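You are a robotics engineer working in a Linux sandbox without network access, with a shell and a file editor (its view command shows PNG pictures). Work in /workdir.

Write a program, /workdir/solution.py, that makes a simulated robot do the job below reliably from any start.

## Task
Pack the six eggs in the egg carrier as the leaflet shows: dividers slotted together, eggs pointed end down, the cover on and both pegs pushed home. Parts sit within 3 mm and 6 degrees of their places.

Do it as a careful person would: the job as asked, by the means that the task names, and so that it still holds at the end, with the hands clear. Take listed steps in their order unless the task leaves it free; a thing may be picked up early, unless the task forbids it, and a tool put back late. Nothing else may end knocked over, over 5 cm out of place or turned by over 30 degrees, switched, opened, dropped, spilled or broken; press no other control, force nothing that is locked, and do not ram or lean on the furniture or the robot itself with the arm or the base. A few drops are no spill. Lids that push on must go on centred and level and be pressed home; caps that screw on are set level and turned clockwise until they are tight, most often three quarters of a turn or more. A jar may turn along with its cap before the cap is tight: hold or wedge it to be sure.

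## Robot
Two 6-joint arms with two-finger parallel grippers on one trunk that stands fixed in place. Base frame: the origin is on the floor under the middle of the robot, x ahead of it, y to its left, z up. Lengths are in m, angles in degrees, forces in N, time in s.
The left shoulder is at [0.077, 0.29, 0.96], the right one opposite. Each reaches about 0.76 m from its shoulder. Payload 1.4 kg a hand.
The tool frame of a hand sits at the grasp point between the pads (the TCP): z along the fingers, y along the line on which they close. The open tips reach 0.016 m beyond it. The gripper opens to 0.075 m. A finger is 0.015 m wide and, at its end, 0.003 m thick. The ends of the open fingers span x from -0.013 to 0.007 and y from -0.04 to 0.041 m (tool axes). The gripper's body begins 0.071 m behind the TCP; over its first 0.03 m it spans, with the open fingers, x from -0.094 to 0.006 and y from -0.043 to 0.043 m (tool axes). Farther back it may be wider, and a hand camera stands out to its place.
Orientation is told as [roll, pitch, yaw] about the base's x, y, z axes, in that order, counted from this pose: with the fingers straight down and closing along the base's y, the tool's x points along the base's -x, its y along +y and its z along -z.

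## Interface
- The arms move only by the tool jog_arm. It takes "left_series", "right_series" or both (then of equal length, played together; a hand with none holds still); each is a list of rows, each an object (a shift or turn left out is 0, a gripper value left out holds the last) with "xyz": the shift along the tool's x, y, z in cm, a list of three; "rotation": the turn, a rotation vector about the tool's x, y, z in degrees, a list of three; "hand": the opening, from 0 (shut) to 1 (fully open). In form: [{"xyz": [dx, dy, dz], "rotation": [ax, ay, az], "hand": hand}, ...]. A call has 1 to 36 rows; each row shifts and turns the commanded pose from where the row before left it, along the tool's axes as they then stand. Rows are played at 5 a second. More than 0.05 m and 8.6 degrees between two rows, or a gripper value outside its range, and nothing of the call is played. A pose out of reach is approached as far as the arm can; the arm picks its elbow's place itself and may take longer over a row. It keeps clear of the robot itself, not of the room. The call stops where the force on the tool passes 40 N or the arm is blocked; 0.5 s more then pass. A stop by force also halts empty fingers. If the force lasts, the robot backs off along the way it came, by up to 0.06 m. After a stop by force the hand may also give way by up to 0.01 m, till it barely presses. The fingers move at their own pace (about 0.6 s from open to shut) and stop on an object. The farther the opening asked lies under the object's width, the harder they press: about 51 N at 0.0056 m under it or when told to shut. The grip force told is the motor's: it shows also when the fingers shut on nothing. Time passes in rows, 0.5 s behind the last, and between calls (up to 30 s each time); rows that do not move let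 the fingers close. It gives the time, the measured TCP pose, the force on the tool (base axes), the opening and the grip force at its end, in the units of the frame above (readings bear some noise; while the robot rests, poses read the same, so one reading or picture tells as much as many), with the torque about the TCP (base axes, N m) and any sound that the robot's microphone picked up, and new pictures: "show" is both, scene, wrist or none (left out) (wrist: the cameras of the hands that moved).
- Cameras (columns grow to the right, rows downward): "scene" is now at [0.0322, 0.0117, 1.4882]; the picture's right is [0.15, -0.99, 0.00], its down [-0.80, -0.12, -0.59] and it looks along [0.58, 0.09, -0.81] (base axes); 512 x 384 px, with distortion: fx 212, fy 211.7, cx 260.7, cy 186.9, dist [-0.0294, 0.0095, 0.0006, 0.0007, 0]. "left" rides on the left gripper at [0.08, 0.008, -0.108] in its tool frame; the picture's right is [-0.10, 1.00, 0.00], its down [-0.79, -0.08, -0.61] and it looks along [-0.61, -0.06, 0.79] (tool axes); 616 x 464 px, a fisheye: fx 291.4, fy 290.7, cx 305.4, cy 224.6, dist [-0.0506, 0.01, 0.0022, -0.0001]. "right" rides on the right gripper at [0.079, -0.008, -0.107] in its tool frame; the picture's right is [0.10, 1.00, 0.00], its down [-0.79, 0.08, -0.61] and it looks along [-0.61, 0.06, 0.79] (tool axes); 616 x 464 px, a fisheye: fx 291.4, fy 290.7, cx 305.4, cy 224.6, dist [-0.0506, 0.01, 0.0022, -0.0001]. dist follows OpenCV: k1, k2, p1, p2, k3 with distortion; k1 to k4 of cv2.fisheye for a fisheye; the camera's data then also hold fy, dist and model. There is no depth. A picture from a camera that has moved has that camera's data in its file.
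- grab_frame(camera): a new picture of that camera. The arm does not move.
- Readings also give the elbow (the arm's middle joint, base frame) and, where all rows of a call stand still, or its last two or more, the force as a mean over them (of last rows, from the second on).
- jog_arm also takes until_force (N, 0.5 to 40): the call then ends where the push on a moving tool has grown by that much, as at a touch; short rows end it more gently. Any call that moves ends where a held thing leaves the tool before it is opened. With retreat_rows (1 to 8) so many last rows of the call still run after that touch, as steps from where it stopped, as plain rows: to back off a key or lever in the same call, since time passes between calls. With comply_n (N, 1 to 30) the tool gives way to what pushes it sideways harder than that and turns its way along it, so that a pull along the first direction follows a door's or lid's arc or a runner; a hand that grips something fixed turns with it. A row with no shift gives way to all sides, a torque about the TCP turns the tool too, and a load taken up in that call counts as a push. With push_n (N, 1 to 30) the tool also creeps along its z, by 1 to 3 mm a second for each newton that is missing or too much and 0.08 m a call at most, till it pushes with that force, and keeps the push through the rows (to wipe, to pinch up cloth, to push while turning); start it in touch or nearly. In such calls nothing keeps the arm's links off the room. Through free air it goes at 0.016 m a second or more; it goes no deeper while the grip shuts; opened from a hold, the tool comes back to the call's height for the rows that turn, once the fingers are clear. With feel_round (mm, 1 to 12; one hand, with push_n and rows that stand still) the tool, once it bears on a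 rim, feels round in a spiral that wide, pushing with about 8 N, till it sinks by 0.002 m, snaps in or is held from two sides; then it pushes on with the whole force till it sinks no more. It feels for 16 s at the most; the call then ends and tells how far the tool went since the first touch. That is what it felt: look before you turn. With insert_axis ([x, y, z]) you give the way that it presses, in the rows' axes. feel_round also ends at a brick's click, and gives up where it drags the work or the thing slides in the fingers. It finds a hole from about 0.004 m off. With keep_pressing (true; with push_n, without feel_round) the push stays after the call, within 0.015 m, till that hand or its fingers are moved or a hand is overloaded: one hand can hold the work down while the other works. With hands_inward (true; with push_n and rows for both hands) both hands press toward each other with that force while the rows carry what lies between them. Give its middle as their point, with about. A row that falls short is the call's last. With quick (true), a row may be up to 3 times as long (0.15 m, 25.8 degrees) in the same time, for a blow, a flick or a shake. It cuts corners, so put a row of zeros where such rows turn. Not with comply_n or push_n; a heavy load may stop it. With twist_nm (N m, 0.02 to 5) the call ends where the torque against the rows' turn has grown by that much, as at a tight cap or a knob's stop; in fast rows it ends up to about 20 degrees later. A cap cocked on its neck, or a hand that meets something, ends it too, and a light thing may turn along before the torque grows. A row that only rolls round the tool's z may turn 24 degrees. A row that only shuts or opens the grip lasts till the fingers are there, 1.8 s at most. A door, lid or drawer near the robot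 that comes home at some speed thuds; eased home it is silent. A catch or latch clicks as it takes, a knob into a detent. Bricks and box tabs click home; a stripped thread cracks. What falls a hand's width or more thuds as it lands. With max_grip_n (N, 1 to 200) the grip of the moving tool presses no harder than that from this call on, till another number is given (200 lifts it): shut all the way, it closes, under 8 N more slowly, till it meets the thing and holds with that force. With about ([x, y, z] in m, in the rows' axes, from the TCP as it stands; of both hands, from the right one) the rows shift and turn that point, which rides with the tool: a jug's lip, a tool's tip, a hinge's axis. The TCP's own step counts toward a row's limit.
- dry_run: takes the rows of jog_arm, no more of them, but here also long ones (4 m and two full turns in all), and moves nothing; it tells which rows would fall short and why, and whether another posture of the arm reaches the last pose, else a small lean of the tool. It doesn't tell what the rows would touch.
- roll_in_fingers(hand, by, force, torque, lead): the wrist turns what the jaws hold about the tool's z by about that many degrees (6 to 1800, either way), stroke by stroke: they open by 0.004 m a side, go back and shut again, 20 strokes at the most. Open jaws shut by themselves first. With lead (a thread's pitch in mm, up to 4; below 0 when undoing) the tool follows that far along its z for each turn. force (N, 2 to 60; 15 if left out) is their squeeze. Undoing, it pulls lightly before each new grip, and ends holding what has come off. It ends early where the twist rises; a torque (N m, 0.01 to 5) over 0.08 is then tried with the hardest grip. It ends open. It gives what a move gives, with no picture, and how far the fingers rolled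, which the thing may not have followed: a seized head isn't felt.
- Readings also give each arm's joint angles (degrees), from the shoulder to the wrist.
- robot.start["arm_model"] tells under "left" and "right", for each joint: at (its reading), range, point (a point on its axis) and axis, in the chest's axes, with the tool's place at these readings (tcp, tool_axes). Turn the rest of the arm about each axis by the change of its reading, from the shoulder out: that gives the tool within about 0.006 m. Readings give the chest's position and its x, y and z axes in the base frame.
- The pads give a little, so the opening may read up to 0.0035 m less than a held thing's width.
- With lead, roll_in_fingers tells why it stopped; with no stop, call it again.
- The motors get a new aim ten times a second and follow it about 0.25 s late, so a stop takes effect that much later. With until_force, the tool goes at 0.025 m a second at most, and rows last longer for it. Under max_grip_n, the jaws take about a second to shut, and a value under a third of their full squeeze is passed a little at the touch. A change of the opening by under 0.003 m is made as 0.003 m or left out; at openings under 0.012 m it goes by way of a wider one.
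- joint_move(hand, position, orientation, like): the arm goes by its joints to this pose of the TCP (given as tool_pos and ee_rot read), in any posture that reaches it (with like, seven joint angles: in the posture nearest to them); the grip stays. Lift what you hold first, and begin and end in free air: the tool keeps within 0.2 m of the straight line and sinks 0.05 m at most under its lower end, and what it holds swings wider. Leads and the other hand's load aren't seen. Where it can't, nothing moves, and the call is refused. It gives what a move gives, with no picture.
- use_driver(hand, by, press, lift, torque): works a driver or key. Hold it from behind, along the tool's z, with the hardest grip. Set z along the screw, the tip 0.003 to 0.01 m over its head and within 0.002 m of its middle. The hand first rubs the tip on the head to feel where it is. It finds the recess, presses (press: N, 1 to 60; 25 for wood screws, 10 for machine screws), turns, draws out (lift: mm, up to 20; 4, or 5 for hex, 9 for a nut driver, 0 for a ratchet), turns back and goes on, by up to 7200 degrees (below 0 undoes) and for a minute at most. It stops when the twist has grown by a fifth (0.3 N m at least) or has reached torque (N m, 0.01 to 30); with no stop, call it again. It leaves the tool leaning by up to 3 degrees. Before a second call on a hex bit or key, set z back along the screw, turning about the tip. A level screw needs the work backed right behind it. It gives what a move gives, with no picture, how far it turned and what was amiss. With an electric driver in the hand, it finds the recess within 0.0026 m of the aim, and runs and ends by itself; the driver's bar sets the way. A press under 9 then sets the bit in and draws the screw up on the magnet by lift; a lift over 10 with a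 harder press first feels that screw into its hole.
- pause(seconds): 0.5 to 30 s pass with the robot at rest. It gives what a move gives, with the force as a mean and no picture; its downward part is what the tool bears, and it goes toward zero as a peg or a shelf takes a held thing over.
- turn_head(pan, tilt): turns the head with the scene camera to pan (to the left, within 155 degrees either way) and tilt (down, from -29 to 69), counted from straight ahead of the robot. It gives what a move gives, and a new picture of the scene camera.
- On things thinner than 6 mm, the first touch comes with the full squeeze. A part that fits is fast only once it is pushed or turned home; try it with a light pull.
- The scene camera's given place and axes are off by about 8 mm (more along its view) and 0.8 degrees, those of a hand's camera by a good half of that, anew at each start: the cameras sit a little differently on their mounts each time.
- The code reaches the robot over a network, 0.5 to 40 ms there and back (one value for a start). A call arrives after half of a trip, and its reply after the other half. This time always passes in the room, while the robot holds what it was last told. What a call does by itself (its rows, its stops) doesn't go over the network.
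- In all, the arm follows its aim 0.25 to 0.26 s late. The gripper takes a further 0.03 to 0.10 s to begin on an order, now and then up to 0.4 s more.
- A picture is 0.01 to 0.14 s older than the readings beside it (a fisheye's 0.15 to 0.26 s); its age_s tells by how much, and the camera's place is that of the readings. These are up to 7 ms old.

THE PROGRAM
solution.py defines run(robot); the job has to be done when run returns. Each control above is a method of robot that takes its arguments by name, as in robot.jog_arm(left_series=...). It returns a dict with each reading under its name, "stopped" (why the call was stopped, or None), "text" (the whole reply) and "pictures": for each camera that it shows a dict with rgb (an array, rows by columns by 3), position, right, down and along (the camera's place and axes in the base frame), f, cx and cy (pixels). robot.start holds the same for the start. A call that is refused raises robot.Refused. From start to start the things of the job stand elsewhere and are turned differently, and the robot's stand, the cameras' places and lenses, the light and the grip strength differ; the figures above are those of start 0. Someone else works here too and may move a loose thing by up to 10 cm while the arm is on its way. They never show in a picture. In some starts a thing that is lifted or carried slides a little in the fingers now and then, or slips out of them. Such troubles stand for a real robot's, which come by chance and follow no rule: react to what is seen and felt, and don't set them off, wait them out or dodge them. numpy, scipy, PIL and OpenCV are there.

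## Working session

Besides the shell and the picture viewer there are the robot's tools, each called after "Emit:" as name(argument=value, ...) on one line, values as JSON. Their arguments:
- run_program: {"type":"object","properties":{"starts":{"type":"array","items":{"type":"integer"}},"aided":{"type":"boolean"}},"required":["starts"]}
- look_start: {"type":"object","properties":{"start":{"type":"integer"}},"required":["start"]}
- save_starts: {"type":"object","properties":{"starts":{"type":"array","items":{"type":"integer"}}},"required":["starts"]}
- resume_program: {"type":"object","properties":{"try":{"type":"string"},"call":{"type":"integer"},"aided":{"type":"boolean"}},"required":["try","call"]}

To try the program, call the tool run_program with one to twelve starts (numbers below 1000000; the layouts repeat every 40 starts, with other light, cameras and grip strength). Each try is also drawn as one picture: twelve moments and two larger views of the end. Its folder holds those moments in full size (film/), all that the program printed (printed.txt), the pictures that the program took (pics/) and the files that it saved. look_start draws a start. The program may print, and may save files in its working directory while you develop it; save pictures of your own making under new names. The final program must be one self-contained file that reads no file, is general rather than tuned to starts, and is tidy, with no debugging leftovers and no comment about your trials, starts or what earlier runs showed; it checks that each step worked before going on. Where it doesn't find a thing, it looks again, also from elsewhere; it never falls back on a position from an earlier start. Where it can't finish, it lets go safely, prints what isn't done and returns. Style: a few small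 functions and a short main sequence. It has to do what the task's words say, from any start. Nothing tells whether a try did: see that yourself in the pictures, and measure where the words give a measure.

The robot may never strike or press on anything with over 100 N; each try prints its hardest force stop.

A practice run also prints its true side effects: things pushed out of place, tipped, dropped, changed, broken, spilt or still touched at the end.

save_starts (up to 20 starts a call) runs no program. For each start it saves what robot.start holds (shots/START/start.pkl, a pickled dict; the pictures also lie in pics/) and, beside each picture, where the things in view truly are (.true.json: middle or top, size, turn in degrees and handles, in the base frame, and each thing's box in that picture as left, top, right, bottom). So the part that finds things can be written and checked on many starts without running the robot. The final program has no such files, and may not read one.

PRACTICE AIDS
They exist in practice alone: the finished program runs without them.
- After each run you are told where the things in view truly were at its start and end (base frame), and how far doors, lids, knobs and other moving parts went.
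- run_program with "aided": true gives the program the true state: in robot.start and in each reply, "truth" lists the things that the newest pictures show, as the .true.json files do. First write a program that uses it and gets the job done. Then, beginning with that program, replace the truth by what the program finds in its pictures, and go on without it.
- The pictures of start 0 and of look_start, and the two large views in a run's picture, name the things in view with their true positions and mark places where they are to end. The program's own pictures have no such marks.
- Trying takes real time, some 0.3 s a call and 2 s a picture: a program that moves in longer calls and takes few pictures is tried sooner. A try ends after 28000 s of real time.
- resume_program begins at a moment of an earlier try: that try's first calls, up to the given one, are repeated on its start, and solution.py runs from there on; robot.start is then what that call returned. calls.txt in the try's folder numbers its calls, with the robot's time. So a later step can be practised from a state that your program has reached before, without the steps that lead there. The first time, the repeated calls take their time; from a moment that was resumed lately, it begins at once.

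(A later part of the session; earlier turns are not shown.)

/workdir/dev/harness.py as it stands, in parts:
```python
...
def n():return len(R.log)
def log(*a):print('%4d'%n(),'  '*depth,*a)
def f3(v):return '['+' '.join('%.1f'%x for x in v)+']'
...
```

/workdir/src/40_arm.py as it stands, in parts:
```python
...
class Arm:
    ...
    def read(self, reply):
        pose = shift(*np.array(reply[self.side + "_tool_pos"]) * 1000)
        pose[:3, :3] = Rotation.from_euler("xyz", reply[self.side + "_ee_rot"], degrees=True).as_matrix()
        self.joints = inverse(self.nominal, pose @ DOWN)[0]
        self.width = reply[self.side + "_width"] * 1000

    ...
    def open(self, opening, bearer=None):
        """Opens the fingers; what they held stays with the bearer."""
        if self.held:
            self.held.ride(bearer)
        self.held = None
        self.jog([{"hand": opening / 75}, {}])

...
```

```bash
cd /workdir; python3 - <<'E'
s=open('dev/harness.py').read()
s=s.replace("def log(*a):print('%4d'%n(),'  '*depth,*a)","LOG=None\ndef log(*a):\n    global LOG\n    if LOG is None:LOG=open('log.txt','w')\n    print('%4d'%n(),'  '*depth,*a,file=LOG,flush=True)")
open('dev/harness.py','w').write(s)
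E
ls runs; ls runs/010_start22 runs/010_start22/pics runs/005_start22/pics; cat dev/dbg.py dev/mont.py dev/rec.py dev/t5.py dev/t6.py dev/t7.py; python3 tab.py
```

```text
002_start1
004_start14
005_start22
006_start27
007_start2
008_start0
008_start14
008_start16
008_start21
008_start34
008_start38
009_start3
009_start9
010_start0
010_start22
runs/005_start22/pics:
000_left.json
000_left.png
000_right.json
000_right.png
000_scene.json
000_scene.png
004_right.json
004_right.png
008_right.json
008_right.png
012_right.json
012_right.png
016_right.json
016_right.png
020_right.json
020_right.png
023_right.json
023_right.png
027_right.json
027_right.png
031_right.json
031_right.png
038_left.json
038_left.png
041_left.json
041_left.png
045_left.json
045_left.png
049_left.json
049_left.png
052_left.json
052_left.png
056_left.json
056_left.png
060_left.json
060_left.png
064_left.json
064_left.png
068_left.json
068_left.png
072_left.json
072_left.png
075_left.json
075_left.png
079_left.json
079_left.png
083_left.json
083_left.png
085_right.json
085_right.png
086_left.json
086_left.png
087_right.json
087_right.png
088_left.json
088_left.png
089_right.json
089_right.png
091_left.json
091_left.png

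runs/010_start22:
calls.txt
ck_near.pkl
ck_survey.pkl
dbg
film
film.png
pics
printed.txt
rec.pkl
solution.py

runs/010_start22/pics:
000_left.json
000_left.png
000_right.json
000_right.png
000_scene.json
000_scene.png
005_left.json
005_left.png
008_left.json
008_left.png
012_left.json
012_left.png
015_left.json
015_left.png
020_right.json
020_right.png
024_right.json
024_right.png
027_right.json
027_right.png
031_right.json
031_right.png
035_right.json
035_right.png
039_right.json
039_right.png
044_left.json
044_left.png
048_left.json
048_left.png
052_left.json
052_left.png
062_left.json
062_left.png
077_left.json
077_left.png
104_left.json
104_left.png
108_left.json
108_left.png
118_left.json
118_left.png
128_left.json
128_left.png
141_left.json
141_left.png
142_right.json
142_right.png
151_left.json
151_left.png
152_right.json
152_right.png
163_left.json
163_left.png
164_right.json
164_right.png
169_left.json
169_left.png
170_right.json
170_right.png
186_left.json
186_left.png
187_right.json
187_right.png
205_left.json
205_left.png
206_right.json
206_right.png
229_left.json
229_left.png
230_right.json
230_right.png
239_left.json
239_left.png
240_right.json
240_right.png
253_left.json
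253_left.png
254_right.json
254_right.png
260_left.json
260_left.png
261_right.json
261_right.png
282_left.json
282_left.png
283_right.json
283_right.png
302_left.json
302_left.png
303_right.json
303_right.png
322_left.json
322_left.png
323_right.json
323_right.png
335_left.json
335_left.png
336_right.json
336_right.png
344_left.json
344_left.png
345_right.json
345_right.png
359_left.json
359_left.png
360_right.json
360_right.png
import sys,glob,os
from PIL import Image
import numpy as np
run,cols=sys.argv[1],int(sys.argv[2]);fs=[]
for a in sys.argv[3:]:
    if '-' in a and a[0].isdigit():
        lo,hi=a.split('-');hi,_,pat=hi.partition(':');fs+=[f for f in sorted(glob.glob(f'/workdir/runs/{run}/dbg/*{pat}*.jpg')) if int(lo)<=int(os.path.basename(f)[:4])<=int(hi)]
    else:fs+=sorted(glob.glob(f'/workdir/runs/{run}/dbg/*{a}*.jpg'))
ims=[Image.open(f) for f in fs];w,h=ims[0].size
W=Image.new('RGB',(w*cols,h*((len(ims)+cols-1)//cols)))
for i,m in enumerate(ims):W.paste(m,((i%cols)*w,(i//cols)*h))
if W.size[0]>1900:W=W.resize((1900,int(W.size[1]*1900/W.size[0])),Image.LANCZOS)
W.save('/workdir/pics/m.png');print(len(ims))
import sys
from PIL import Image, ImageDraw
# mont.py out cols scale rot files...
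out=sys.argv[1];cols=int(sys.argv[2]);sc=float(sys.argv[3]);rot=int(sys.argv[4])
ims=[]
for f in sys.argv[5:]:
    crop=None
    if ':' in f: f,c=f.split(':');crop=tuple(map(int,c.split(',')))
    m=Image.open(f).convert('RGB')
    if crop:m=m.crop(crop)
    m=m.resize((int(m.width*sc),int(m.height*sc)),Image.LANCZOS)
    if rot:m=m.rotate(180)
    ImageDraw.Draw(m).text((3,3),f.split('/')[-1],fill=(255,255,0))
    ims.append(m)
w=max(m.width for m in ims);h=max(m.height for m in ims)
W=Image.new('RGB',(w*cols,h*((len(ims)+cols-1)//cols)))
for i,m in enumerate(ims):W.paste(m,((i%cols)*w,(i//cols)*h))
W.save(out)
"""Recording / replaying robot for development."""
import pickle,os,glob,json,numpy as np
from PIL import Image
class Recorder:
    def __init__(s,robot):
        s.robot=robot;s.start=robot.start;s.Refused=robot.Refused;s.log=[]
    def __getattr__(s,name):
        def call(**kw):
            r=getattr(s.robot,name)(**kw)
            d={k:v for k,v in r.items() if k not in('pictures','text')}
            d['pictures']={c:{k:v for k,v in p.items() if k!='rgb'} for c,p in (r.get('pictures') or {}).items()}
            s.log.append((name,kw,d));return r
        return call
    def save(s):
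        st={k:v for k,v in s.start.items() if k!='pictures'}
        pickle.dump((st,s.log),open('rec.pkl','wb'))
class Ended(BaseException):pass
class Replay:
    class Refused(Exception):pass
    def __init__(s,folder):
        s.folder=folder;s.start,s.log=pickle.load(open(folder+'/rec.pkl','rb'));s.n=0
        s.files=sorted(f for f in glob.glob(folder+'/pics/*.png') if not os.path.basename(f).startswith('000'))
        s.files.sort(key=lambda f:int(os.path.basename(f).split('_')[0]));s.k=0
    def __getattr__(s,name):
        def call(**kw):
            if s.n>=len(s.log):raise Ended('log ended')
            n,k,d=s.log[s.n]
            if n!=name or set(k)!=set(kw):raise Ended(f'diverged at {s.n}: {n} {list(k)} vs {name} {list(kw)}')
            s.n+=1;d=dict(d);d['pictures']={c:dict(p) for c,p in d['pictures'].items()}
            for c,p in d['pictures'].items():
                p['rgb']=np.array(Image.open(s.files[s.k]).convert('RGB'));s.k+=1
            return d
        return call
from lib import *
def calib(s):
    cell,V=prep(f'/workdir/runs/008_start{s}');t=truth(s)['egg carrier'][0];C=flat(*np.array(t['centre'][:2])*1000,t['yaw']);S=[]
    for v in V:
        c=Thing('c',CARRIER,C)
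        if v.at(v.free,v.project(apply(C,CARRIER.points))).mean()<.55:continue
        if locate(v,c,50,12,slack=(10,3))>.75:S.append((v,inv(v.pose)@c.pose))
    P,m=fit_offsets([cell.left,cell.right],S)
    for v in V:v.refresh()
    print(s,between(C,P),m.round(1))
    return cell,V,P,C
def true_things(s):
    T=truth(s);mm=lambda t:np.array(t['centre'][:2])*1000;L=mm(T['long divider'][0]);x0,y0=L-(163,515)
    out=[Thing('carrier',CARRIER,flat(*mm(T['egg carrier'][0]),T['egg carrier'][0]['yaw'])),Thing('cover',COVER,flat(*mm(T['carrier cover'][0]),T['carrier cover'][0]['yaw'])),
      Thing('rack',rack_shape((0,1,2)),flat(L[0]+50,L[1],-90)),Thing('tray',TRAY,flat(x0+37.5,y0-75,90))]
    out+=[Thing('egg',EGG,flat(*mm(t),0,t['foot_top_z'][0]*1000-740)) for t in T['brown egg']]+[Thing('peg',PEG,flat(*mm(t),t['yaw']+180)) for t in T['locking peg']]
    return out
if __name__=='__main__':
  ims=[]
  for s in(0,14,16):
    cell,V,P,C=calib(s);T=true_things(s)
    for v in(V[0],V[1],V[4],V[7]):
        r=[]
        for t in T:
            g=t.pose
            if v.at(v.free,v.project(apply(g,t.shape.points))).mean()<.5:continue
            a=locate(v,t,15,5,T,(2.5,.7));r.append('%s %.2f'%(t.name,a)+str(between(g,t.pose)[:3].round().astype(int)))
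        print('  ',*r);ims.append(draw(v,T,T,sc=1.0))
        T=true_things(s)
  sheet(ims,3)
from t5 import *
def report(s,things):
    T=true_things(s);r=[]
    for t in things:
        u=min([u for u in T if u.name==t.name],key=lambda u:norm(u.middle-t.middle));e=between(u.pose,t.pose);sym=t.shape.symmetry
        r.append('%s(%d,%d,%d|%d)'%(t.name[:3],*e[:3].round(),round((e[5]+sym/2)%sym-sym/2) if sym else 0))
    return ' '.join(r)
if __name__=='__main__':
 for s in map(int,sys.argv[1:]):
    cell,V=prep(f'/workdir/runs/008_start{s}');t0=time.time();W=V[:8]
    cell.things+=discover(W,'carrier',CARRIER,1,slack=(10,3));print(s,report(s,cell.things),round(time.time()-t0))
    print(calibrate(cell,W,50,(10,3)),report(s,cell.things),round(time.time()-t0))
    for n,sh in(('cover',COVER),('tray',TRAY),('rack',rack_shape((0,1,2)))):cell.things+=discover(W,n,sh,1,cell.things,(5,1))
    print(report(s,cell.things),round(time.time()-t0))
    print(calibrate(cell,V,24,(6,1.6)),report(s,cell.things),round(time.time()-t0))
    for n,sh,k in(('egg',EGG,6),('peg',PEG,2)):cell.things+=discover(V,n,sh,k,cell.things)
    print(report(s,cell.things[4:]),round(time.time()-t0),cell.left.offsets,cell.right.offsets,cell.left.root-cell.left.nominal,cell.right.root-cell.right.nominal)
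from t5 import *
st=pickle.load(open('/workdir/shots/0/start.pkl','rb'))
def fake_cell(s):
    cell=Cell(Fake(st));cell.things=true_things(s);cell.carrier,cell.cover,cell.rack,cell.tray=cell.things[:4]
    for a,y in((cell.left,420),(cell.right,-320)):a.joints=inverse(a.root,flat(260,y,0,250)@aimed(0,10))[0]
    return cell
if __name__=='__main__':
 for s in range(40):
    cell=fake_cell(s);t=time.time()
    try:arm,g,w,P=plan_drag(cell)
    except Failed as e:print(s,e);continue
    o=CARRIER.points[CARRIER.points[:,2]<45]+(0,0,5);gp=cell.distance(apply(P,o),[cell.carrier]).min(1)
    print(s,len(cell.things),arm.side,w,'pitch %.0f'%np.degrees(np.arccos(-g[2,2])),P[0,:2,3],'%.0f'%heading(P[0]),P[-1,:2,3],'%.0f'%heading(P[-1]),'gap0 %.0f min %.0f'%(gp[0],gp.min()),'strain %.1f'%arm.strain(P@g).max(),'hand %.0f'%cell.gap(arm,P@g,w+26,[cell.carrier]).min(),'%.1fs'%(time.time()-t))
--- 0
   egg carrier 0.507 0.103 0.791 y50 t0 {(0.206, 0.14, 0.102)} 
   long divider 0.560 0.390 0.760 y-90 t0 {(0.184, 0.003, 0.024)} 
   short divider 0.610 0.390 0.760 y-90 t0 | 0.660 0.390 0.760 y-90 t0 {(0.122, 0.003, 0.024)} 
   brown egg 0.397 -0.125 0.774 y-90 t0 | 0.472 -0.125 0.774 y-90 t0 | 0.397 -0.200 0.774 y-90 t0 | 0.472 -0.200 0.774 y-90 t0 | 0.397 -0.275 0.774 y-90 t0 | 0.472 -0.275 0.774 y-90 t0 {(0.043, 0.043, 0.056)} 
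   carrier cover 0.416 0.412 0.768 y-94 t0 {(0.252, 0.14, 0.056)} 
   locking peg 0.740 -0.022 0.750 y-47 t0 | 0.579 -0.261 0.750 y-110 t0 {(0.05, 0.014, 0.02)} 
--- 1
   egg carrier 0.532 0.185 0.791 y-123 t0 {(0.206, 0.14, 0.102)} 
   long divider 0.510 0.490 0.760 y-90 t0 {(0.184, 0.003, 0.024)} 
   short divider 0.560 0.490 0.760 y-90 t0 | 0.610 0.490 0.760 y-90 t0 {(0.122, 0.003, 0.024)} 
   brown egg 0.347 -0.025 0.774 y-90 t0 | 0.534 -0.038 0.768 y23 t0 | 0.347 -0.100 0.774 y-90 t0 | 0.422 -0.100 0.774 y-90 t0 | 0.412 -0.253 0.768 y-151 t0 | 0.422 -0.175 0.774 y-90 t0 {(0.043, 0.043, 0.056)} 
   carrier cover 0.389 0.484 0.768 y80 t0 {(0.252, 0.14, 0.056)} 
   locking peg 0.617 -0.010 0.750 y119 t0 | 0.517 -0.190 0.750 y-58 t0 {(0.05, 0.014, 0.02)} 
--- 2
   egg carrier 0.479 0.166 0.791 y-172 t0 {(0.206, 0.14, 0.102)} 
   long divider 0.460 0.440 0.760 y-90 t0 {(0.184, 0.003, 0.024)} 
   short divider 0.510 0.440 0.760 y-90 t0 | 0.560 0.440 0.760 y-90 t0 {(0.122, 0.003, 0.024)} 
   brown egg 0.297 -0.075 0.774 y-90 t0 | 0.517 0.012 0.768 y145 t0 | 0.297 -0.150 0.774 y-90 t0 | 0.372 -0.150 0.774 y-90 t0 | 0.297 -0.225 0.774 y-90 t0 | 0.372 -0.225 0.774 y-90 t0 {(0.043, 0.043, 0.056)} 
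   carrier cover 0.319 0.429 0.768 y-111 t0 {(0.252, 0.14, 0.056)} 
   locking peg 0.496 -0.078 0.750 y77 t0 | 0.475 -0.248 0.750 y-75 t0 {(0.05, 0.014, 0.02)} 
   leaflet 0.742 0.047 0.873 y-98 t0 {(0.42, 0.193, 0.265)} 
--- 3
   egg carrier 0.399 -0.029 0.791 y-21 t0 {(0.206, 0.14, 0.102)} 
   long divider 0.460 0.290 0.760 y-90 t0 {(0.184, 0.003, 0.024)} 
   short divider 0.510 0.290 0.760 y-90 t0 | 0.560 0.290 0.760 y-90 t0 {(0.122, 0.003, 0.024)} 
   brown egg 0.297 -0.225 0.774 y-90 t0 | 0.372 -0.225 0.774 y-90 t0 | 0.297 -0.300 0.774 y-90 t0 | 0.372 -0.300 0.774 y-90 t0 | 0.297 -0.375 0.774 y-90 t0 | 0.372 -0.375 0.774 y-90 t0 {(0.043, 0.043, 0.056)} 
   carrier cover 0.315 0.404 0.768 y-104 t0 {(0.252, 0.14, 0.056)} 
   locking peg 0.587 -0.150 0.750 y50 t0 | 0.448 -0.393 0.750 y-95 t0 {(0.05, 0.014, 0.02)} 
--- 4
   egg carrier 0.553 0.156 0.791 y-52 t0 {(0.206, 0.14, 0.102)} 
   long divider 0.560 0.440 0.760 y-90 t0 {(0.184, 0.003, 0.024)} 
   short divider 0.610 0.440 0.760 y-90 t0 | 0.660 0.440 0.760 y-90 t0 {(0.122, 0.003, 0.024)} 
   brown egg 0.397 -0.075 0.774 y-90 t0 | 0.472 -0.075 0.774 y-90 t0 | 0.397 -0.150 0.774 y-90 t0 | 0.472 -0.150 0.774 y-90 t0 | 0.397 -0.225 0.774 y-90 t0 | 0.472 -0.225 0.774 y-90 t0 {(0.043, 0.043, 0.056)} 
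   carrier cover 0.411 0.432 0.768 y85 t0 {(0.252, 0.14, 0.056)} 
   locking peg 0.653 -0.041 0.750 y-86 t0 | 0.614 -0.177 0.750 y-70 t0 {(0.05, 0.014, 0.02)} 
--- 5
   egg carrier 0.494 0.030 0.791 y169 t0 {(0.206, 0.14, 0.102)} 
   long divider 0.560 0.340 0.760 y-90 t0 {(0.184, 0.003, 0.024)} 
   short divider 0.610 0.340 0.760 y-90 t0 | 0.660 0.340 0.760 y-90 t0 {(0.122, 0.003, 0.024)} 
   brown egg 0.397 -0.175 0.774 y-90 t0 | 0.472 -0.175 0.774 y-90 t0 | 0.397 -0.250 0.774 y-90 t0 | 0.472 -0.250 0.774 y-90 t0 | 0.560 -0.407 0.768 y106 t0 | 0.472 -0.325 0.774 y-90 t0 {(0.043, 0.043, 0.056)} 
   carrier cover 0.443 0.294 0.768 y-93 t0 {(0.252, 0.14, 0.056)} 
   locking peg 0.543 -0.101 0.750 y73 t0 | 0.588 -0.234 0.750 y-88 t0 {(0.05, 0.014, 0.02)} 
--- 6
   egg carrier 0.554 0.059 0.791 y-145 t0 {(0.206, 0.14, 0.102)} 
   long divider 0.560 0.390 0.760 y-90 t0 {(0.184, 0.003, 0.024)} 
   short divider 0.610 0.390 0.760 y-90 t0 | 0.660 0.390 0.760 y-90 t0 {(0.122, 0.003, 0.024)} 
   brown egg 0.397 -0.125 0.774 y-90 t0 | 0.472 -0.125 0.774 y-90 t0 | 0.397 -0.200 0.774 y-90 t0 | 0.472 -0.200 0.774 y-90 t0 | 0.397 -0.275 0.774 y-90 t0 | 0.472 -0.275 0.774 y-90 t0 {(0.043, 0.043, 0.056)} 
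   carrier cover 0.437 0.427 0.768 y-100 t0 {(0.252, 0.14, 0.056)} 
   locking peg 0.563 -0.133 0.750 y-105 t0 | 0.564 -0.266 0.750 y135 t0 {(0.05, 0.014, 0.02)} 
--- 7
   egg carrier 0.493 0.088 0.791 y74 t0 {(0.206, 0.14, 0.102)} 
   long divider 0.510 0.390 0.760 y-90 t0 {(0.184, 0.003, 0.024)} 
   short divider 0.560 0.390 0.760 y-90 t0 | 0.610 0.390 0.760 y-90 t0 {(0.122, 0.003, 0.024)} 
   brown egg 0.347 -0.125 0.774 y-90 t0 | 0.505 -0.108 0.768 y114 t0 | 0.347 -0.200 0.774 y-90 t0 | 0.422 -0.200 0.774 y-90 t0 | 0.347 -0.275 0.774 y-90 t0 | 0.422 -0.275 0.774 y-90 t0 {(0.043, 0.043, 0.056)} 
   carrier cover 0.387 0.463 0.768 y75 t0 {(0.252, 0.14, 0.056)} 
   locking peg 0.661 -0.087 0.750 y21 t0 | 0.627 -0.205 0.750 y-90 t0 {(0.05, 0.014, 0.02)} 
--- 8
   egg carrier 0.466 0.039 0.791 y-162 t0 {(0.206, 0.14, 0.102)} 
   long divider 0.460 0.390 0.760 y-90 t0 {(0.184, 0.003, 0.024)} 
   short divider 0.510 0.390 0.760 y-90 t0 | 0.560 0.390 0.760 y-90 t0 {(0.122, 0.003, 0.024)} 
   brown egg 0.297 -0.125 0.774 y-90 t0 | 0.372 -0.125 0.774 y-90 t0 | 0.297 -0.200 0.774 y-90 t0 | 0.372 -0.200 0.774 y-90 t0 | 0.297 -0.275 0.774 y-90 t0 | 0.372 -0.275 0.774 y-90 t0 {(0.043, 0.043, 0.056)} 
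   carrier cover 0.337 0.331 0.768 y-100 t0 {(0.252, 0.14, 0.056)} 
   locking peg 0.460 -0.134 0.750 y49 t0 | 0.538 -0.256 0.750 y-124 t0 {(0.05, 0.014, 0.02)} 
--- 9
   egg carrier 0.463 0.078 0.791 y52 t0 {(0.206, 0.14, 0.102)} 
   long divider 0.510 0.340 0.760 y-90 t0 {(0.184, 0.003, 0.024)} 
   short divider 0.560 0.340 0.760 y-90 t0 | 0.610 0.340 0.760 y-90 t0 {(0.122, 0.003, 0.024)} 
< truncated lines 391-437 >
...y35 t0 {(0.206, 0.14, 0.102)} 
   long divider 0.460 0.490 0.760 y-90 t0 {(0.184, 0.003, 0.024)} 
   short divider 0.510 0.490 0.760 y-90 t0 | 0.560 0.490 0.760 y-90 t0 {(0.122, 0.003, 0.024)} 
   brown egg 0.297 -0.025 0.774 y-90 t0 | 0.372 -0.025 0.774 y-90 t0 | 0.297 -0.100 0.774 y-90 t0 | 0.372 -0.100 0.774 y-90 t0 | 0.297 -0.175 0.774 y-90 t0 | 0.372 -0.175 0.774 y-90 t0 {(0.043, 0.043, 0.056)} 
   carrier cover 0.328 0.497 0.768 y100 t0 {(0.252, 0.14, 0.056)} 
   locking peg 0.472 -0.008 0.750 y-97 t0 | 0.546 -0.077 0.750 y-72 t0 {(0.05, 0.014, 0.02)} 
--- 17
   egg carrier 0.455 -0.003 0.791 y-118 t0 {(0.206, 0.14, 0.102)} 
   long divider 0.460 0.290 0.760 y-90 t0 {(0.184, 0.003, 0.024)} 
   short divider 0.510 0.290 0.760 y-90 t0 | 0.560 0.290 0.760 y-90 t0 {(0.122, 0.003, 0.024)} 
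   brown egg 0.297 -0.225 0.774 y-90 t0 | 0.372 -0.225 0.774 y-90 t0 | 0.297 -0.300 0.774 y-90 t0 | 0.372 -0.300 0.774 y-90 t0 | 0.297 -0.375 0.774 y-90 t0 | 0.372 -0.375 0.774 y-90 t0 {(0.043, 0.043, 0.056)} 
   carrier cover 0.322 0.315 0.768 y98 t0 {(0.252, 0.14, 0.056)} 
   locking peg 0.522 -0.245 0.750 y-117 t0 | 0.530 -0.327 0.750 y-161 t0 {(0.05, 0.014, 0.02)} 
--- 18
   egg carrier 0.487 0.130 0.791 y5 t0 {(0.206, 0.14, 0.102)} 
   long divider 0.460 0.440 0.760 y-90 t0 {(0.184, 0.003, 0.024)} 
   short divider 0.510 0.440 0.760 y-90 t0 | 0.560 0.440 0.760 y-90 t0 {(0.122, 0.003, 0.024)} 
   brown egg 0.298 -0.075 0.774 y-90 t0 | 0.451 -0.029 0.768 y-9 t0 | 0.298 -0.150 0.774 y-90 t0 | 0.373 -0.150 0.774 y-90 t0 | 0.297 -0.225 0.774 y-90 t0 | 0.372 -0.225 0.774 y-90 t0 {(0.043, 0.043, 0.056)} 
   carrier cover 0.336 0.414 0.768 y-79 t0 {(0.252, 0.14, 0.056)} 
   locking peg 0.526 -0.134 0.750 y37 t0 | 0.452 -0.225 0.750 y-109 t0 {(0.05, 0.014, 0.02)} 
--- 19
   egg carrier 0.363 0.173 0.791 y31 t0 {(0.206, 0.14, 0.102)} 
   long divider 0.410 0.490 0.760 y-90 t0 {(0.184, 0.003, 0.024)} 
   short divider 0.460 0.490 0.760 y-90 t0 | 0.510 0.490 0.760 y-90 t0 {(0.122, 0.003, 0.024)} 
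   brown egg 0.247 -0.025 0.774 y-90 t0 | 0.322 -0.025 0.774 y-90 t0 | 0.247 -0.100 0.774 y-90 t0 | 0.322 -0.100 0.774 y-90 t0 | 0.247 -0.175 0.774 y-90 t0 | 0.322 -0.175 0.774 y-90 t0 {(0.043, 0.043, 0.056)} 
   carrier cover 0.269 0.472 0.768 y-86 t0 {(0.252, 0.14, 0.056)} 
   locking peg 0.439 0.004 0.750 y105 t0 | 0.438 -0.067 0.750 y-118 t0 {(0.05, 0.014, 0.02)} 
   leaflet 0.663 0.022 0.873 y-74 t0 {(0.42, 0.193, 0.265)} 
--- 20
   egg carrier 0.570 0.043 0.791 y-164 t0 {(0.206, 0.14, 0.102)} 
   long divider 0.560 0.340 0.760 y-90 t0 {(0.184, 0.003, 0.024)} 
   short divider 0.610 0.340 0.760 y-90 t0 | 0.660 0.340 0.760 y-90 t0 {(0.122, 0.003, 0.024)} 
   brown egg 0.397 -0.175 0.774 y-90 t0 | 0.472 -0.175 0.774 y-90 t0 | 0.397 -0.250 0.774 y-90 t0 | 0.472 -0.250 0.774 y-90 t0 | 0.397 -0.325 0.774 y-90 t0 | 0.472 -0.325 0.774 y-90 t0 {(0.043, 0.043, 0.056)} 
   carrier cover 0.408 0.288 0.768 y-90 t0 {(0.252, 0.14, 0.056)} 
   locking peg 0.702 -0.106 0.750 y158 t0 | 0.554 -0.212 0.750 y-70 t0 {(0.05, 0.014, 0.02)} 
--- 21
   egg carrier 0.572 0.038 0.791 y-174 t0 {(0.206, 0.14, 0.102)} 
   long divider 0.560 0.340 0.760 y-90 t0 {(0.184, 0.003, 0.024)} 
   short divider 0.610 0.340 0.760 y-90 t0 | 0.660 0.340 0.760 y-90 t0 {(0.122, 0.003, 0.024)} 
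   brown egg 0.397 -0.175 0.774 y-90 t0 | 0.653 -0.141 0.768 y-11 t0 | 0.397 -0.250 0.774 y-90 t0 | 0.472 -0.250 0.774 y-90 t0 | 0.405 -0.391 0.768 y-156 t0 | 0.472 -0.325 0.774 y-90 t0 {(0.043, 0.043, 0.056)} 
   carrier cover 0.451 0.295 0.768 y-90 t0 {(0.252, 0.14, 0.056)} 
   locking peg 0.539 -0.123 0.750 y90 t0 | 0.551 -0.293 0.750 y-147 t0 {(0.05, 0.014, 0.02)} 
--- 22
   egg carrier 0.358 0.151 0.791 y-139 t0 {(0.206, 0.14, 0.102)} 
   long divider 0.410 0.440 0.760 y-90 t0 {(0.184, 0.003, 0.024)} 
   short divider 0.460 0.440 0.760 y-90 t0 | 0.510 0.440 0.760 y-90 t0 {(0.122, 0.003, 0.024)} 
   brown egg 0.247 -0.075 0.774 y-90 t0 | 0.419 -0.053 0.768 y170 t0 | 0.247 -0.150 0.774 y-90 t0 | 0.322 -0.150 0.774 y-90 t0 | 0.247 -0.225 0.774 y-90 t0 | 0.322 -0.225 0.774 y-90 t0 {(0.043, 0.043, 0.056)} 
   carrier cover 0.293 0.431 0.768 y80 t0 {(0.252, 0.14, 0.056)} 
   locking peg 0.505 -0.024 0.750 y-166 t0 | 0.411 -0.219 0.750 y103 t0 {(0.05, 0.014, 0.02)} 
   leaflet 0.708 0.038 0.873 y-84 t0 {(0.42, 0.193, 0.265)} 
--- 23
   egg carrier 0.466 0.030 0.791 y158 t0 {(0.206, 0.14, 0.102)} 
   long divider 0.510 0.340 0.760 y-90 t0 {(0.184, 0.003, 0.024)} 
   short divider 0.560 0.340 0.760 y-90 t0 | 0.610 0.340 0.760 y-90 t0 {(0.122, 0.003, 0.024)} 
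   brown egg 0.347 -0.175 0.774 y-90 t0 | 0.422 -0.175 0.774 y-90 t0 | 0.347 -0.250 0.774 y-90 t0 | 0.422 -0.250 0.774 y-90 t0 | 0.487 -0.439 0.768 y16 t0 | 0.422 -0.325 0.774 y-90 t0 {(0.043, 0.043, 0.056)} 
   carrier cover 0.373 0.322 0.768 y103 t0 {(0.252, 0.14, 0.056)} 
   locking peg 0.537 -0.142 0.750 y133 t0 | 0.511 -0.360 0.750 y-35 t0 {(0.05, 0.014, 0.02)} 
   leaflet 0.740 0.000 0.873 y-99 t0 {(0.42, 0.193, 0.265)} 
--- 24
   egg carrier 0.504 0.083 0.791 y13 t0 {(0.206, 0.14, 0.102)} 
   long divider 0.560 0.390 0.760 y-90 t0 {(0.184, 0.003, 0.024)} 
   short divider 0.610 0.390 0.760 y-90 t0 | 0.660 0.390 0.760 y-90 t0 {(0.122, 0.003, 0.024)} 
   brown egg 0.397 -0.125 0.774 y-90 t0 | 0.472 -0.125 0.774 y-90 t0 | 0.397 -0.200 0.774 y-90 t0 | 0.472 -0.200 0.774 y-90 t0 | 0.397 -0.275 0.774 y-90 t0 | 0.472 -0.275 0.774 y-90 t0 {(0.043, 0.043, 0.056)} 
   carrier cover 0.435 0.419 0.768 y-78 t0 {(0.252, 0.14, 0.056)} 
   locking peg 0.585 -0.110 0.750 y39 t0 | 0.649 -0.244 0.750 y-101 t0 {(0.05, 0.014, 0.02)} 
--- 25
   egg carrier 0.396 0.040 0.791 y5 t0 {(0.206, 0.14, 0.102)} 
   long divider 0.460 0.340 0.760 y-90 t0 {(0.184, 0.003, 0.024)} 
   short divider 0.510 0.340 0.760 y-90 t0 | 0.560 0.340 0.760 y-90 t0 {(0.122, 0.003, 0.024)} 
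   brown egg 0.297 -0.175 0.774 y-90 t0 | 0.427 -0.164 0.768 y164 t0 | 0.297 -0.250 0.774 y-90 t0 | 0.372 -0.250 0.774 y-90 t0 | 0.297 -0.325 0.774 y-90 t0 | 0.372 -0.325 0.774 y-90 t0 {(0.043, 0.043, 0.056)} 
   carrier cover 0.327 0.312 0.768 y-102 t0 {(0.252, 0.14, 0.056)} 
   locking peg 0.488 -0.225 0.750 y-7 t0 | 0.488 -0.409 0.750 y-18 t0 {(0.05, 0.014, 0.02)} 
--- 26
   egg carrier 0.418 0.182 0.791 y-86 t0 {(0.206, 0.14, 0.102)} 
   long divider 0.460 0.440 0.760 y-90 t0 {(0.184, 0.003, 0.024)} 
   short divider 0.510 0.440 0.760 y-90 t0 | 0.560 0.440 0.760 y-90 t0 {(0.122, 0.003, 0.024)} 
   brown egg 0.297 -0.075 0.774 y-90 t0 | 0.372 -0.075 0.774 y-90 t0 | 0.297 -0.150 0.774 y-90 t0 | 0.372 -0.150 0.774 y-90 t0 | 0.297 -0.225 0.774 y-90 t0 | 0.372 -0.225 0.774 y-90 t0 {(0.043, 0.043, 0.056)} 
   carrier cover 0.309 0.505 0.768 y-86 t0 {(0.252, 0.14, 0.056)} 
   locking peg 0.525 0.023 0.750 y-143 t0 | 0.567 -0.223 0.750 y-112 t0 {(0.05, 0.014, 0.02)} 
--- 27
   egg carrier 0.309 0.025 0.791 y-11 t0 {(0.206, 0.14, 0.102)} 
   long divider 0.410 0.340 0.760 y-90 t0 {(0.184, 0.003, 0.024)} 
   short divider 0.460 0.340 0.760 y-90 t0 | 0.510 0.340 0.760 y-90 t0 {(0.122, 0.003, 0.024)} 
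   brown egg 0.247 -0.175 0.774 y-90 t0 | 0.322 -0.175 0.774 y-90 t0 | 0.247 -0.250 0.774 y-90 t0 | 0.322 -0.250 0.774 y-90 t0 | 0.247 -0.325 0.774 y-90 t0 | 0.322 -0.325 0.774 y-90 t0 {(0.043, 0.043, 0.056)} 
   carrier cover 0.288 0.300 0.768 y96 t0 {(0.252, 0.14, 0.056)} 
   locking peg 0.437 -0.170 0.750 y92 t0 | 0.420 -0.322 0.750 y108 t0 {(0.05, 0.014, 0.02)} 
   leaflet 0.617 -0.025 0.873 y-82 t0 {(0.42, 0.193, 0.265)} 
--- 28
   egg carrier 0.424 0.081 0.791 y-13 t0 {(0.206, 0.14, 0.102)} 
   long divider 0.510 0.340 0.760 y-90 t0 {(0.184, 0.003, 0.024)} 
   short divider 0.560 0.340 0.760 y-90 t0 | 0.610 0.340 0.760 y-90 t0 {(0.122, 0.003, 0.024)} 
   brown egg 0.347 -0.175 0.774 y-90 t0 | 0.422 -0.175 0.774 y-90 t0 | 0.347 -0.250 0.774 y-90 t0 | 0.422 -0.250 0.774 y-90 t0 | 0.469 -0.473 0.768 y59 t0 | 0.422 -0.325 0.774 y-90 t0 {(0.043, 0.043, 0.056)} 
   carrier cover 0.385 0.371 0.768 y-92 t0 {(0.252, 0.14, 0.056)} 
   locking peg 0.459 -0.090 0.750 y-81 t0 | 0.494 -0.361 0.750 y77 t0 {(0.05, 0.014, 0.02)} 
--- 29
   egg carrier 0.528 0.159 0.791 y-44 t0 {(0.206, 0.14, 0.102)} 
   long divider 0.560 0.440 0.760 y-90 t0 {(0.184, 0.003, 0.024)} 
   short divider 0.610 0.440 0.760 y-90 t0 | 0.660 0.440 0.760 y-90 t0 {(0.122, 0.003, 0.024)} 
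   brown egg 0.397 -0.075 0.774 y-90 t0 | 0.472 -0.075 0.774 y-90 t0 | 0.397 -0.150 0.774 y-90 t0 | 0.472 -0.150 0.774 y-90 t0 | 0.515 -0.319 0.768 y-114 t0 | 0.472 -0.225 0.774 y-90 t0 {(0.043, 0.043, 0.056)} 
   carrier cover 0.419 0.474 0.768 y-95 t0 {(0.252, 0.14, 0.056)} 
   locking peg 0.549 -0.104 0.750 y115 t0 | 0.681 -0.174 0.750 y-66 t0 {(0.05, 0.014, 0.02)} 
--- 30
   egg carrier 0.481 0.049 0.791 y34 t0 {(0.206, 0.14, 0.102)} 
   long divider 0.510 0.390 0.760 y-90 t0 {(0.184, 0.003, 0.024)} 
   short divider 0.560 0.390 0.760 y-90 t0 | 0.610 0.390 0.760 y-90 t0 {(0.122, 0.003, 0.024)} 
   brown egg 0.347 -0.125 0.774 y-90 t0 | 0.422 -0.125 0.774 y-90 t0 | 0.347 -0.200 0.774 y-90 t0 | 0.422 -0.200 0.774 y-90 t0 | 0.479 -0.424 0.768 y118 t0 | 0.583 -0.365 0.768 y35 t0 {(0.043, 0.043, 0.056)} 
   carrier cover 0.368 0.329 0.768 y-94 t0 {(0.252, 0.14, 0.056)} 
   locking peg 0.625 -0.117 0.750 y131 t0 | 0.509 -0.302 0.750 y98 t0 {(0.05, 0.014, 0.02)} 
--- 31
   egg carrier 0.468 0.196 0.791 y-164 t0 {(0.206, 0.14, 0.102)} 
   long divider 0.460 0.440 0.760 y-90 t0 {(0.184, 0.003, 0.024)} 
   short divider 0.510 0.440 0.760 y-90 t0 | 0.560 0.440 0.760 y-90 t0 {(0.122, 0.003, 0.024)} 
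   brown egg 0.297 -0.075 0.774 y-90 t0 | 0.427 -0.039 0.768 y-6 t0 | 0.297 -0.150 0.774 y-90 t0 | 0.372 -0.150 0.774 y-90 t0 | 0.391 -0.345 0.768 y-111 t0 | 0.372 -0.225 0.774 y-90 t0 {(0.043, 0.043, 0.056)} 
   carrier cover 0.345 0.452 0.768 y-98 t0 {(0.252, 0.14, 0.056)} 
   locking peg 0.582 -0.044 0.750 y-99 t0 | 0.546 -0.251 0.750 y38 t0 {(0.05, 0.014, 0.02)} 
--- 32
   egg carrier 0.404 0.049 0.791 y-137 t0 {(0.206, 0.14, 0.102)} 
   long divider 0.410 0.340 0.760 y-90 t0 {(0.184, 0.003, 0.024)} 
   short divider 0.460 0.340 0.760 y-90 t0 | 0.510 0.340 0.760 y-90 t0 {(0.122, 0.003, 0.024)} 
   brown egg 0.247 -0.175 0.774 y-90 t0 | 0.322 -0.175 0.774 y-90 t0 | 0.247 -0.250 0.774 y-90 t0 | 0.322 -0.250 0.774 y-90 t0 | 0.247 -0.325 0.774 y-90 t0 | 0.322 -0.325 0.774 y-90 t0 {(0.043, 0.043, 0.056)} 
   carrier cover 0.260 0.344 0.768 y-90 t0 {(0.252, 0.14, 0.056)} 
   locking peg 0.512 -0.158 0.750 y32 t0 | 0.447 -0.182 0.750 y-63 t0 {(0.05, 0.014, 0.02)} 
   leaflet 0.697 -0.008 0.873 y-103 t0 {(0.42, 0.193, 0.265)} 
--- 33
   egg carrier 0.455 0.169 0.791 y-38 t0 {(0.206, 0.14, 0.102)} 
   long divider 0.460 0.440 0.760 y-90 t0 {(0.184, 0.003, 0.024)} 
   short divider 0.510 0.440 0.760 y-90 t0 | 0.560 0.440 0.760 y-90 t0 {(0.122, 0.003, 0.024)} 
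   brown egg 0.298 -0.075 0.774 y-90 t0 | 0.373 -0.075 0.774 y-90 t0 | 0.298 -0.150 0.774 y-90 t0 | 0.373 -0.150 0.774 y-90 t0 | 0.318 -0.330 0.768 y-4 t0 | 0.429 -0.279 0.768 y28 t0 {(0.043, 0.043, 0.056)} 
   carrier cover 0.319 0.481 0.768 y-85 t0 {(0.252, 0.14, 0.056)} 
   locking peg 0.505 -0.060 0.750 y147 t0 | 0.506 -0.134 0.750 y-60 t0 {(0.05, 0.014, 0.02)} 
   leaflet 0.730 -0.006 0.873 y-82 t0 {(0.42, 0.193, 0.265)} 
--- 34
   egg carrier 0.446 -0.043 0.791 y-118 t0 {(0.206, 0.14, 0.102)} 
   long divider 0.510 0.290 0.760 y-90 t0 {(0.184, 0.003, 0.024)} 
   short divider 0.560 0.290 0.760 y-90 t0 | 0.610 0.290 0.760 y-90 t0 {(0.122, 0.003, 0.024)} 
   brown egg 0.347 -0.225 0.774 y-90 t0 | 0.422 -0.225 0.774 y-90 t0 | 0.347 -0.300 0.774 y-90 t0 | 0.422 -0.300 0.774 y-90 t0 | 0.456 -0.451 0.768 y71 t0 | 0.474 -0.376 0.768 y-178 t0 {(0.043, 0.043, 0.056)} 
   carrier cover 0.374 0.283 0.768 y-82 t0 {(0.252, 0.14, 0.056)} 
   locking peg 0.603 -0.249 0.750 y-160 t0 | 0.557 -0.398 0.750 y-34 t0 {(0.05, 0.014, 0.02)} 
--- 35
   egg carrier 0.392 0.090 0.791 y159 t0 {(0.206, 0.14, 0.102)} 
   long divider 0.460 0.390 0.760 y-90 t0 {(0.184, 0.003, 0.024)} 
   short divider 0.510 0.390 0.760 y-90 t0 | 0.560 0.390 0.760 y-90 t0 {(0.122, 0.003, 0.024)} 
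   brown egg 0.297 -0.125 0.774 y-90 t0 | 0.372 -0.125 0.774 y-90 t0 | 0.297 -0.200 0.774 y-90 t0 | 0.372 -0.200 0.774 y-90 t0 | 0.470 -0.333 0.768 y-14 t0 | 0.495 -0.215 0.768 y180 t0 {(0.043, 0.043, 0.056)} 
   carrier cover 0.330 0.490 0.768 y-103 t0 {(0.252, 0.14, 0.056)} 
   locking peg 0.542 -0.142 0.750 y175 t0 | 0.568 -0.205 0.750 y13 t0 {(0.05, 0.014, 0.02)} 
--- 36
   egg carrier 0.479 0.021 0.791 y36 t0 {(0.206, 0.14, 0.102)} 
   long divider 0.560 0.340 0.760 y-90 t0 {(0.184, 0.003, 0.024)} 
   short divider 0.610 0.340 0.760 y-90 t0 | 0.660 0.340 0.760 y-90 t0 {(0.122, 0.003, 0.024)} 
   brown egg 0.397 -0.175 0.774 y-90 t0 | 0.472 -0.175 0.774 y-90 t0 | 0.397 -0.250 0.774 y-90 t0 | 0.472 -0.250 0.774 y-90 t0 | 0.397 -0.325 0.774 y-90 t0 | 0.472 -0.325 0.774 y-90 t0 {(0.043, 0.043, 0.056)} 
   carrier cover 0.406 0.319 0.768 y-93 t0 {(0.252, 0.14, 0.056)} 
   locking peg 0.709 -0.185 0.750 y180 t0 | 0.586 -0.180 0.750 y-129 t0 {(0.05, 0.014, 0.02)} 
--- 37
   egg carrier 0.542 0.169 0.791 y7 t0 {(0.206, 0.14, 0.102)} 
   long divider 0.560 0.440 0.760 y-90 t0 {(0.184, 0.003, 0.024)} 
   short divider 0.610 0.440 0.760 y-90 t0 | 0.660 0.440 0.760 y-90 t0 {(0.122, 0.003, 0.024)} 
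   brown egg 0.397 -0.075 0.774 y-90 t0 | 0.472 -0.075 0.774 y-90 t0 | 0.397 -0.150 0.774 y-90 t0 | 0.472 -0.150 0.774 y-90 t0 | 0.397 -0.225 0.774 y-90 t0 | 0.472 -0.225 0.774 y-90 t0 {(0.043, 0.043, 0.056)} 
   carrier cover 0.426 0.483 0.768 y-100 t0 {(0.252, 0.14, 0.056)} 
   locking peg 0.651 0.027 0.750 y-79 t0 | 0.622 -0.169 0.750 y-35 t0 {(0.05, 0.014, 0.02)} 
--- 38
   egg carrier 0.510 0.234 0.791 y-138 t0 {(0.206, 0.14, 0.102)} 
   long divider 0.460 0.490 0.760 y-90 t0 {(0.184, 0.003, 0.024)} 
   short divider 0.510 0.490 0.760 y-90 t0 | 0.560 0.490 0.760 y-90 t0 {(0.122, 0.003, 0.024)} 
   brown egg 0.298 -0.025 0.774 y-90 t0 | 0.489 0.050 0.768 y-159 t0 | 0.298 -0.100 0.774 y-90 t0 | 0.373 -0.100 0.774 y-90 t0 | 0.297 -0.175 0.774 y-90 t0 | 0.372 -0.175 0.774 y-90 t0 {(0.043, 0.043, 0.056)} 
   carrier cover 0.325 0.528 0.768 y-79 t0 {(0.252, 0.14, 0.056)} 
   locking peg 0.599 0.007 0.750 y-72 t0 | 0.478 -0.171 0.750 y16 t0 {(0.05, 0.014, 0.02)} 
--- 39
   egg carrier 0.452 0.174 0.791 y89 t0 {(0.206, 0.14, 0.102)} 
   long divider 0.460 0.440 0.760 y-90 t0 {(0.184, 0.003, 0.024)} 
   short divider 0.510 0.440 0.760 y-90 t0 | 0.560 0.440 0.760 y-90 t0 {(0.122, 0.003, 0.024)} 
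   brown egg 0.297 -0.075 0.774 y-90 t0 | 0.372 -0.075 0.774 y-90 t0 | 0.297 -0.150 0.774 y-90 t0 | 0.372 -0.150 0.774 y-90 t0 | 0.284 -0.317 0.768 y-69 t0 | 0.372 -0.225 0.774 y-90 t0 {(0.043, 0.043, 0.056)} 
   carrier cover 0.338 0.476 0.768 y-100 t0 {(0.252, 0.14, 0.056)} 
   locking peg 0.478 -0.059 0.750 y-142 t0 | 0.631 -0.167 0.750 y-90 t0 {(0.05, 0.014, 0.02)} 
   leaflet 0.698 0.116 0.873 y-77 t0 {(0.42, 0.193, 0.265)} 
```

View /workdir/start0/pics/000_scene.png

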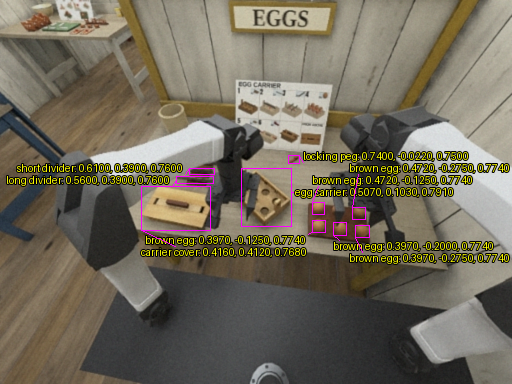

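```bash
cd /workdir; P=runs/005_start22/pics; python3 dev/mont.py pics/m.png 4 0.75 1 $P/038_left.png $P/041_left.png $P/045_left.png $P/049_left.png $P/052_left.png $P/056_left.png $P/060_left.png $P/064_left.png $P/068_left.png $P/072_left.png $P/075_left.png $P/079_left.png
```

```text
(no output)
```

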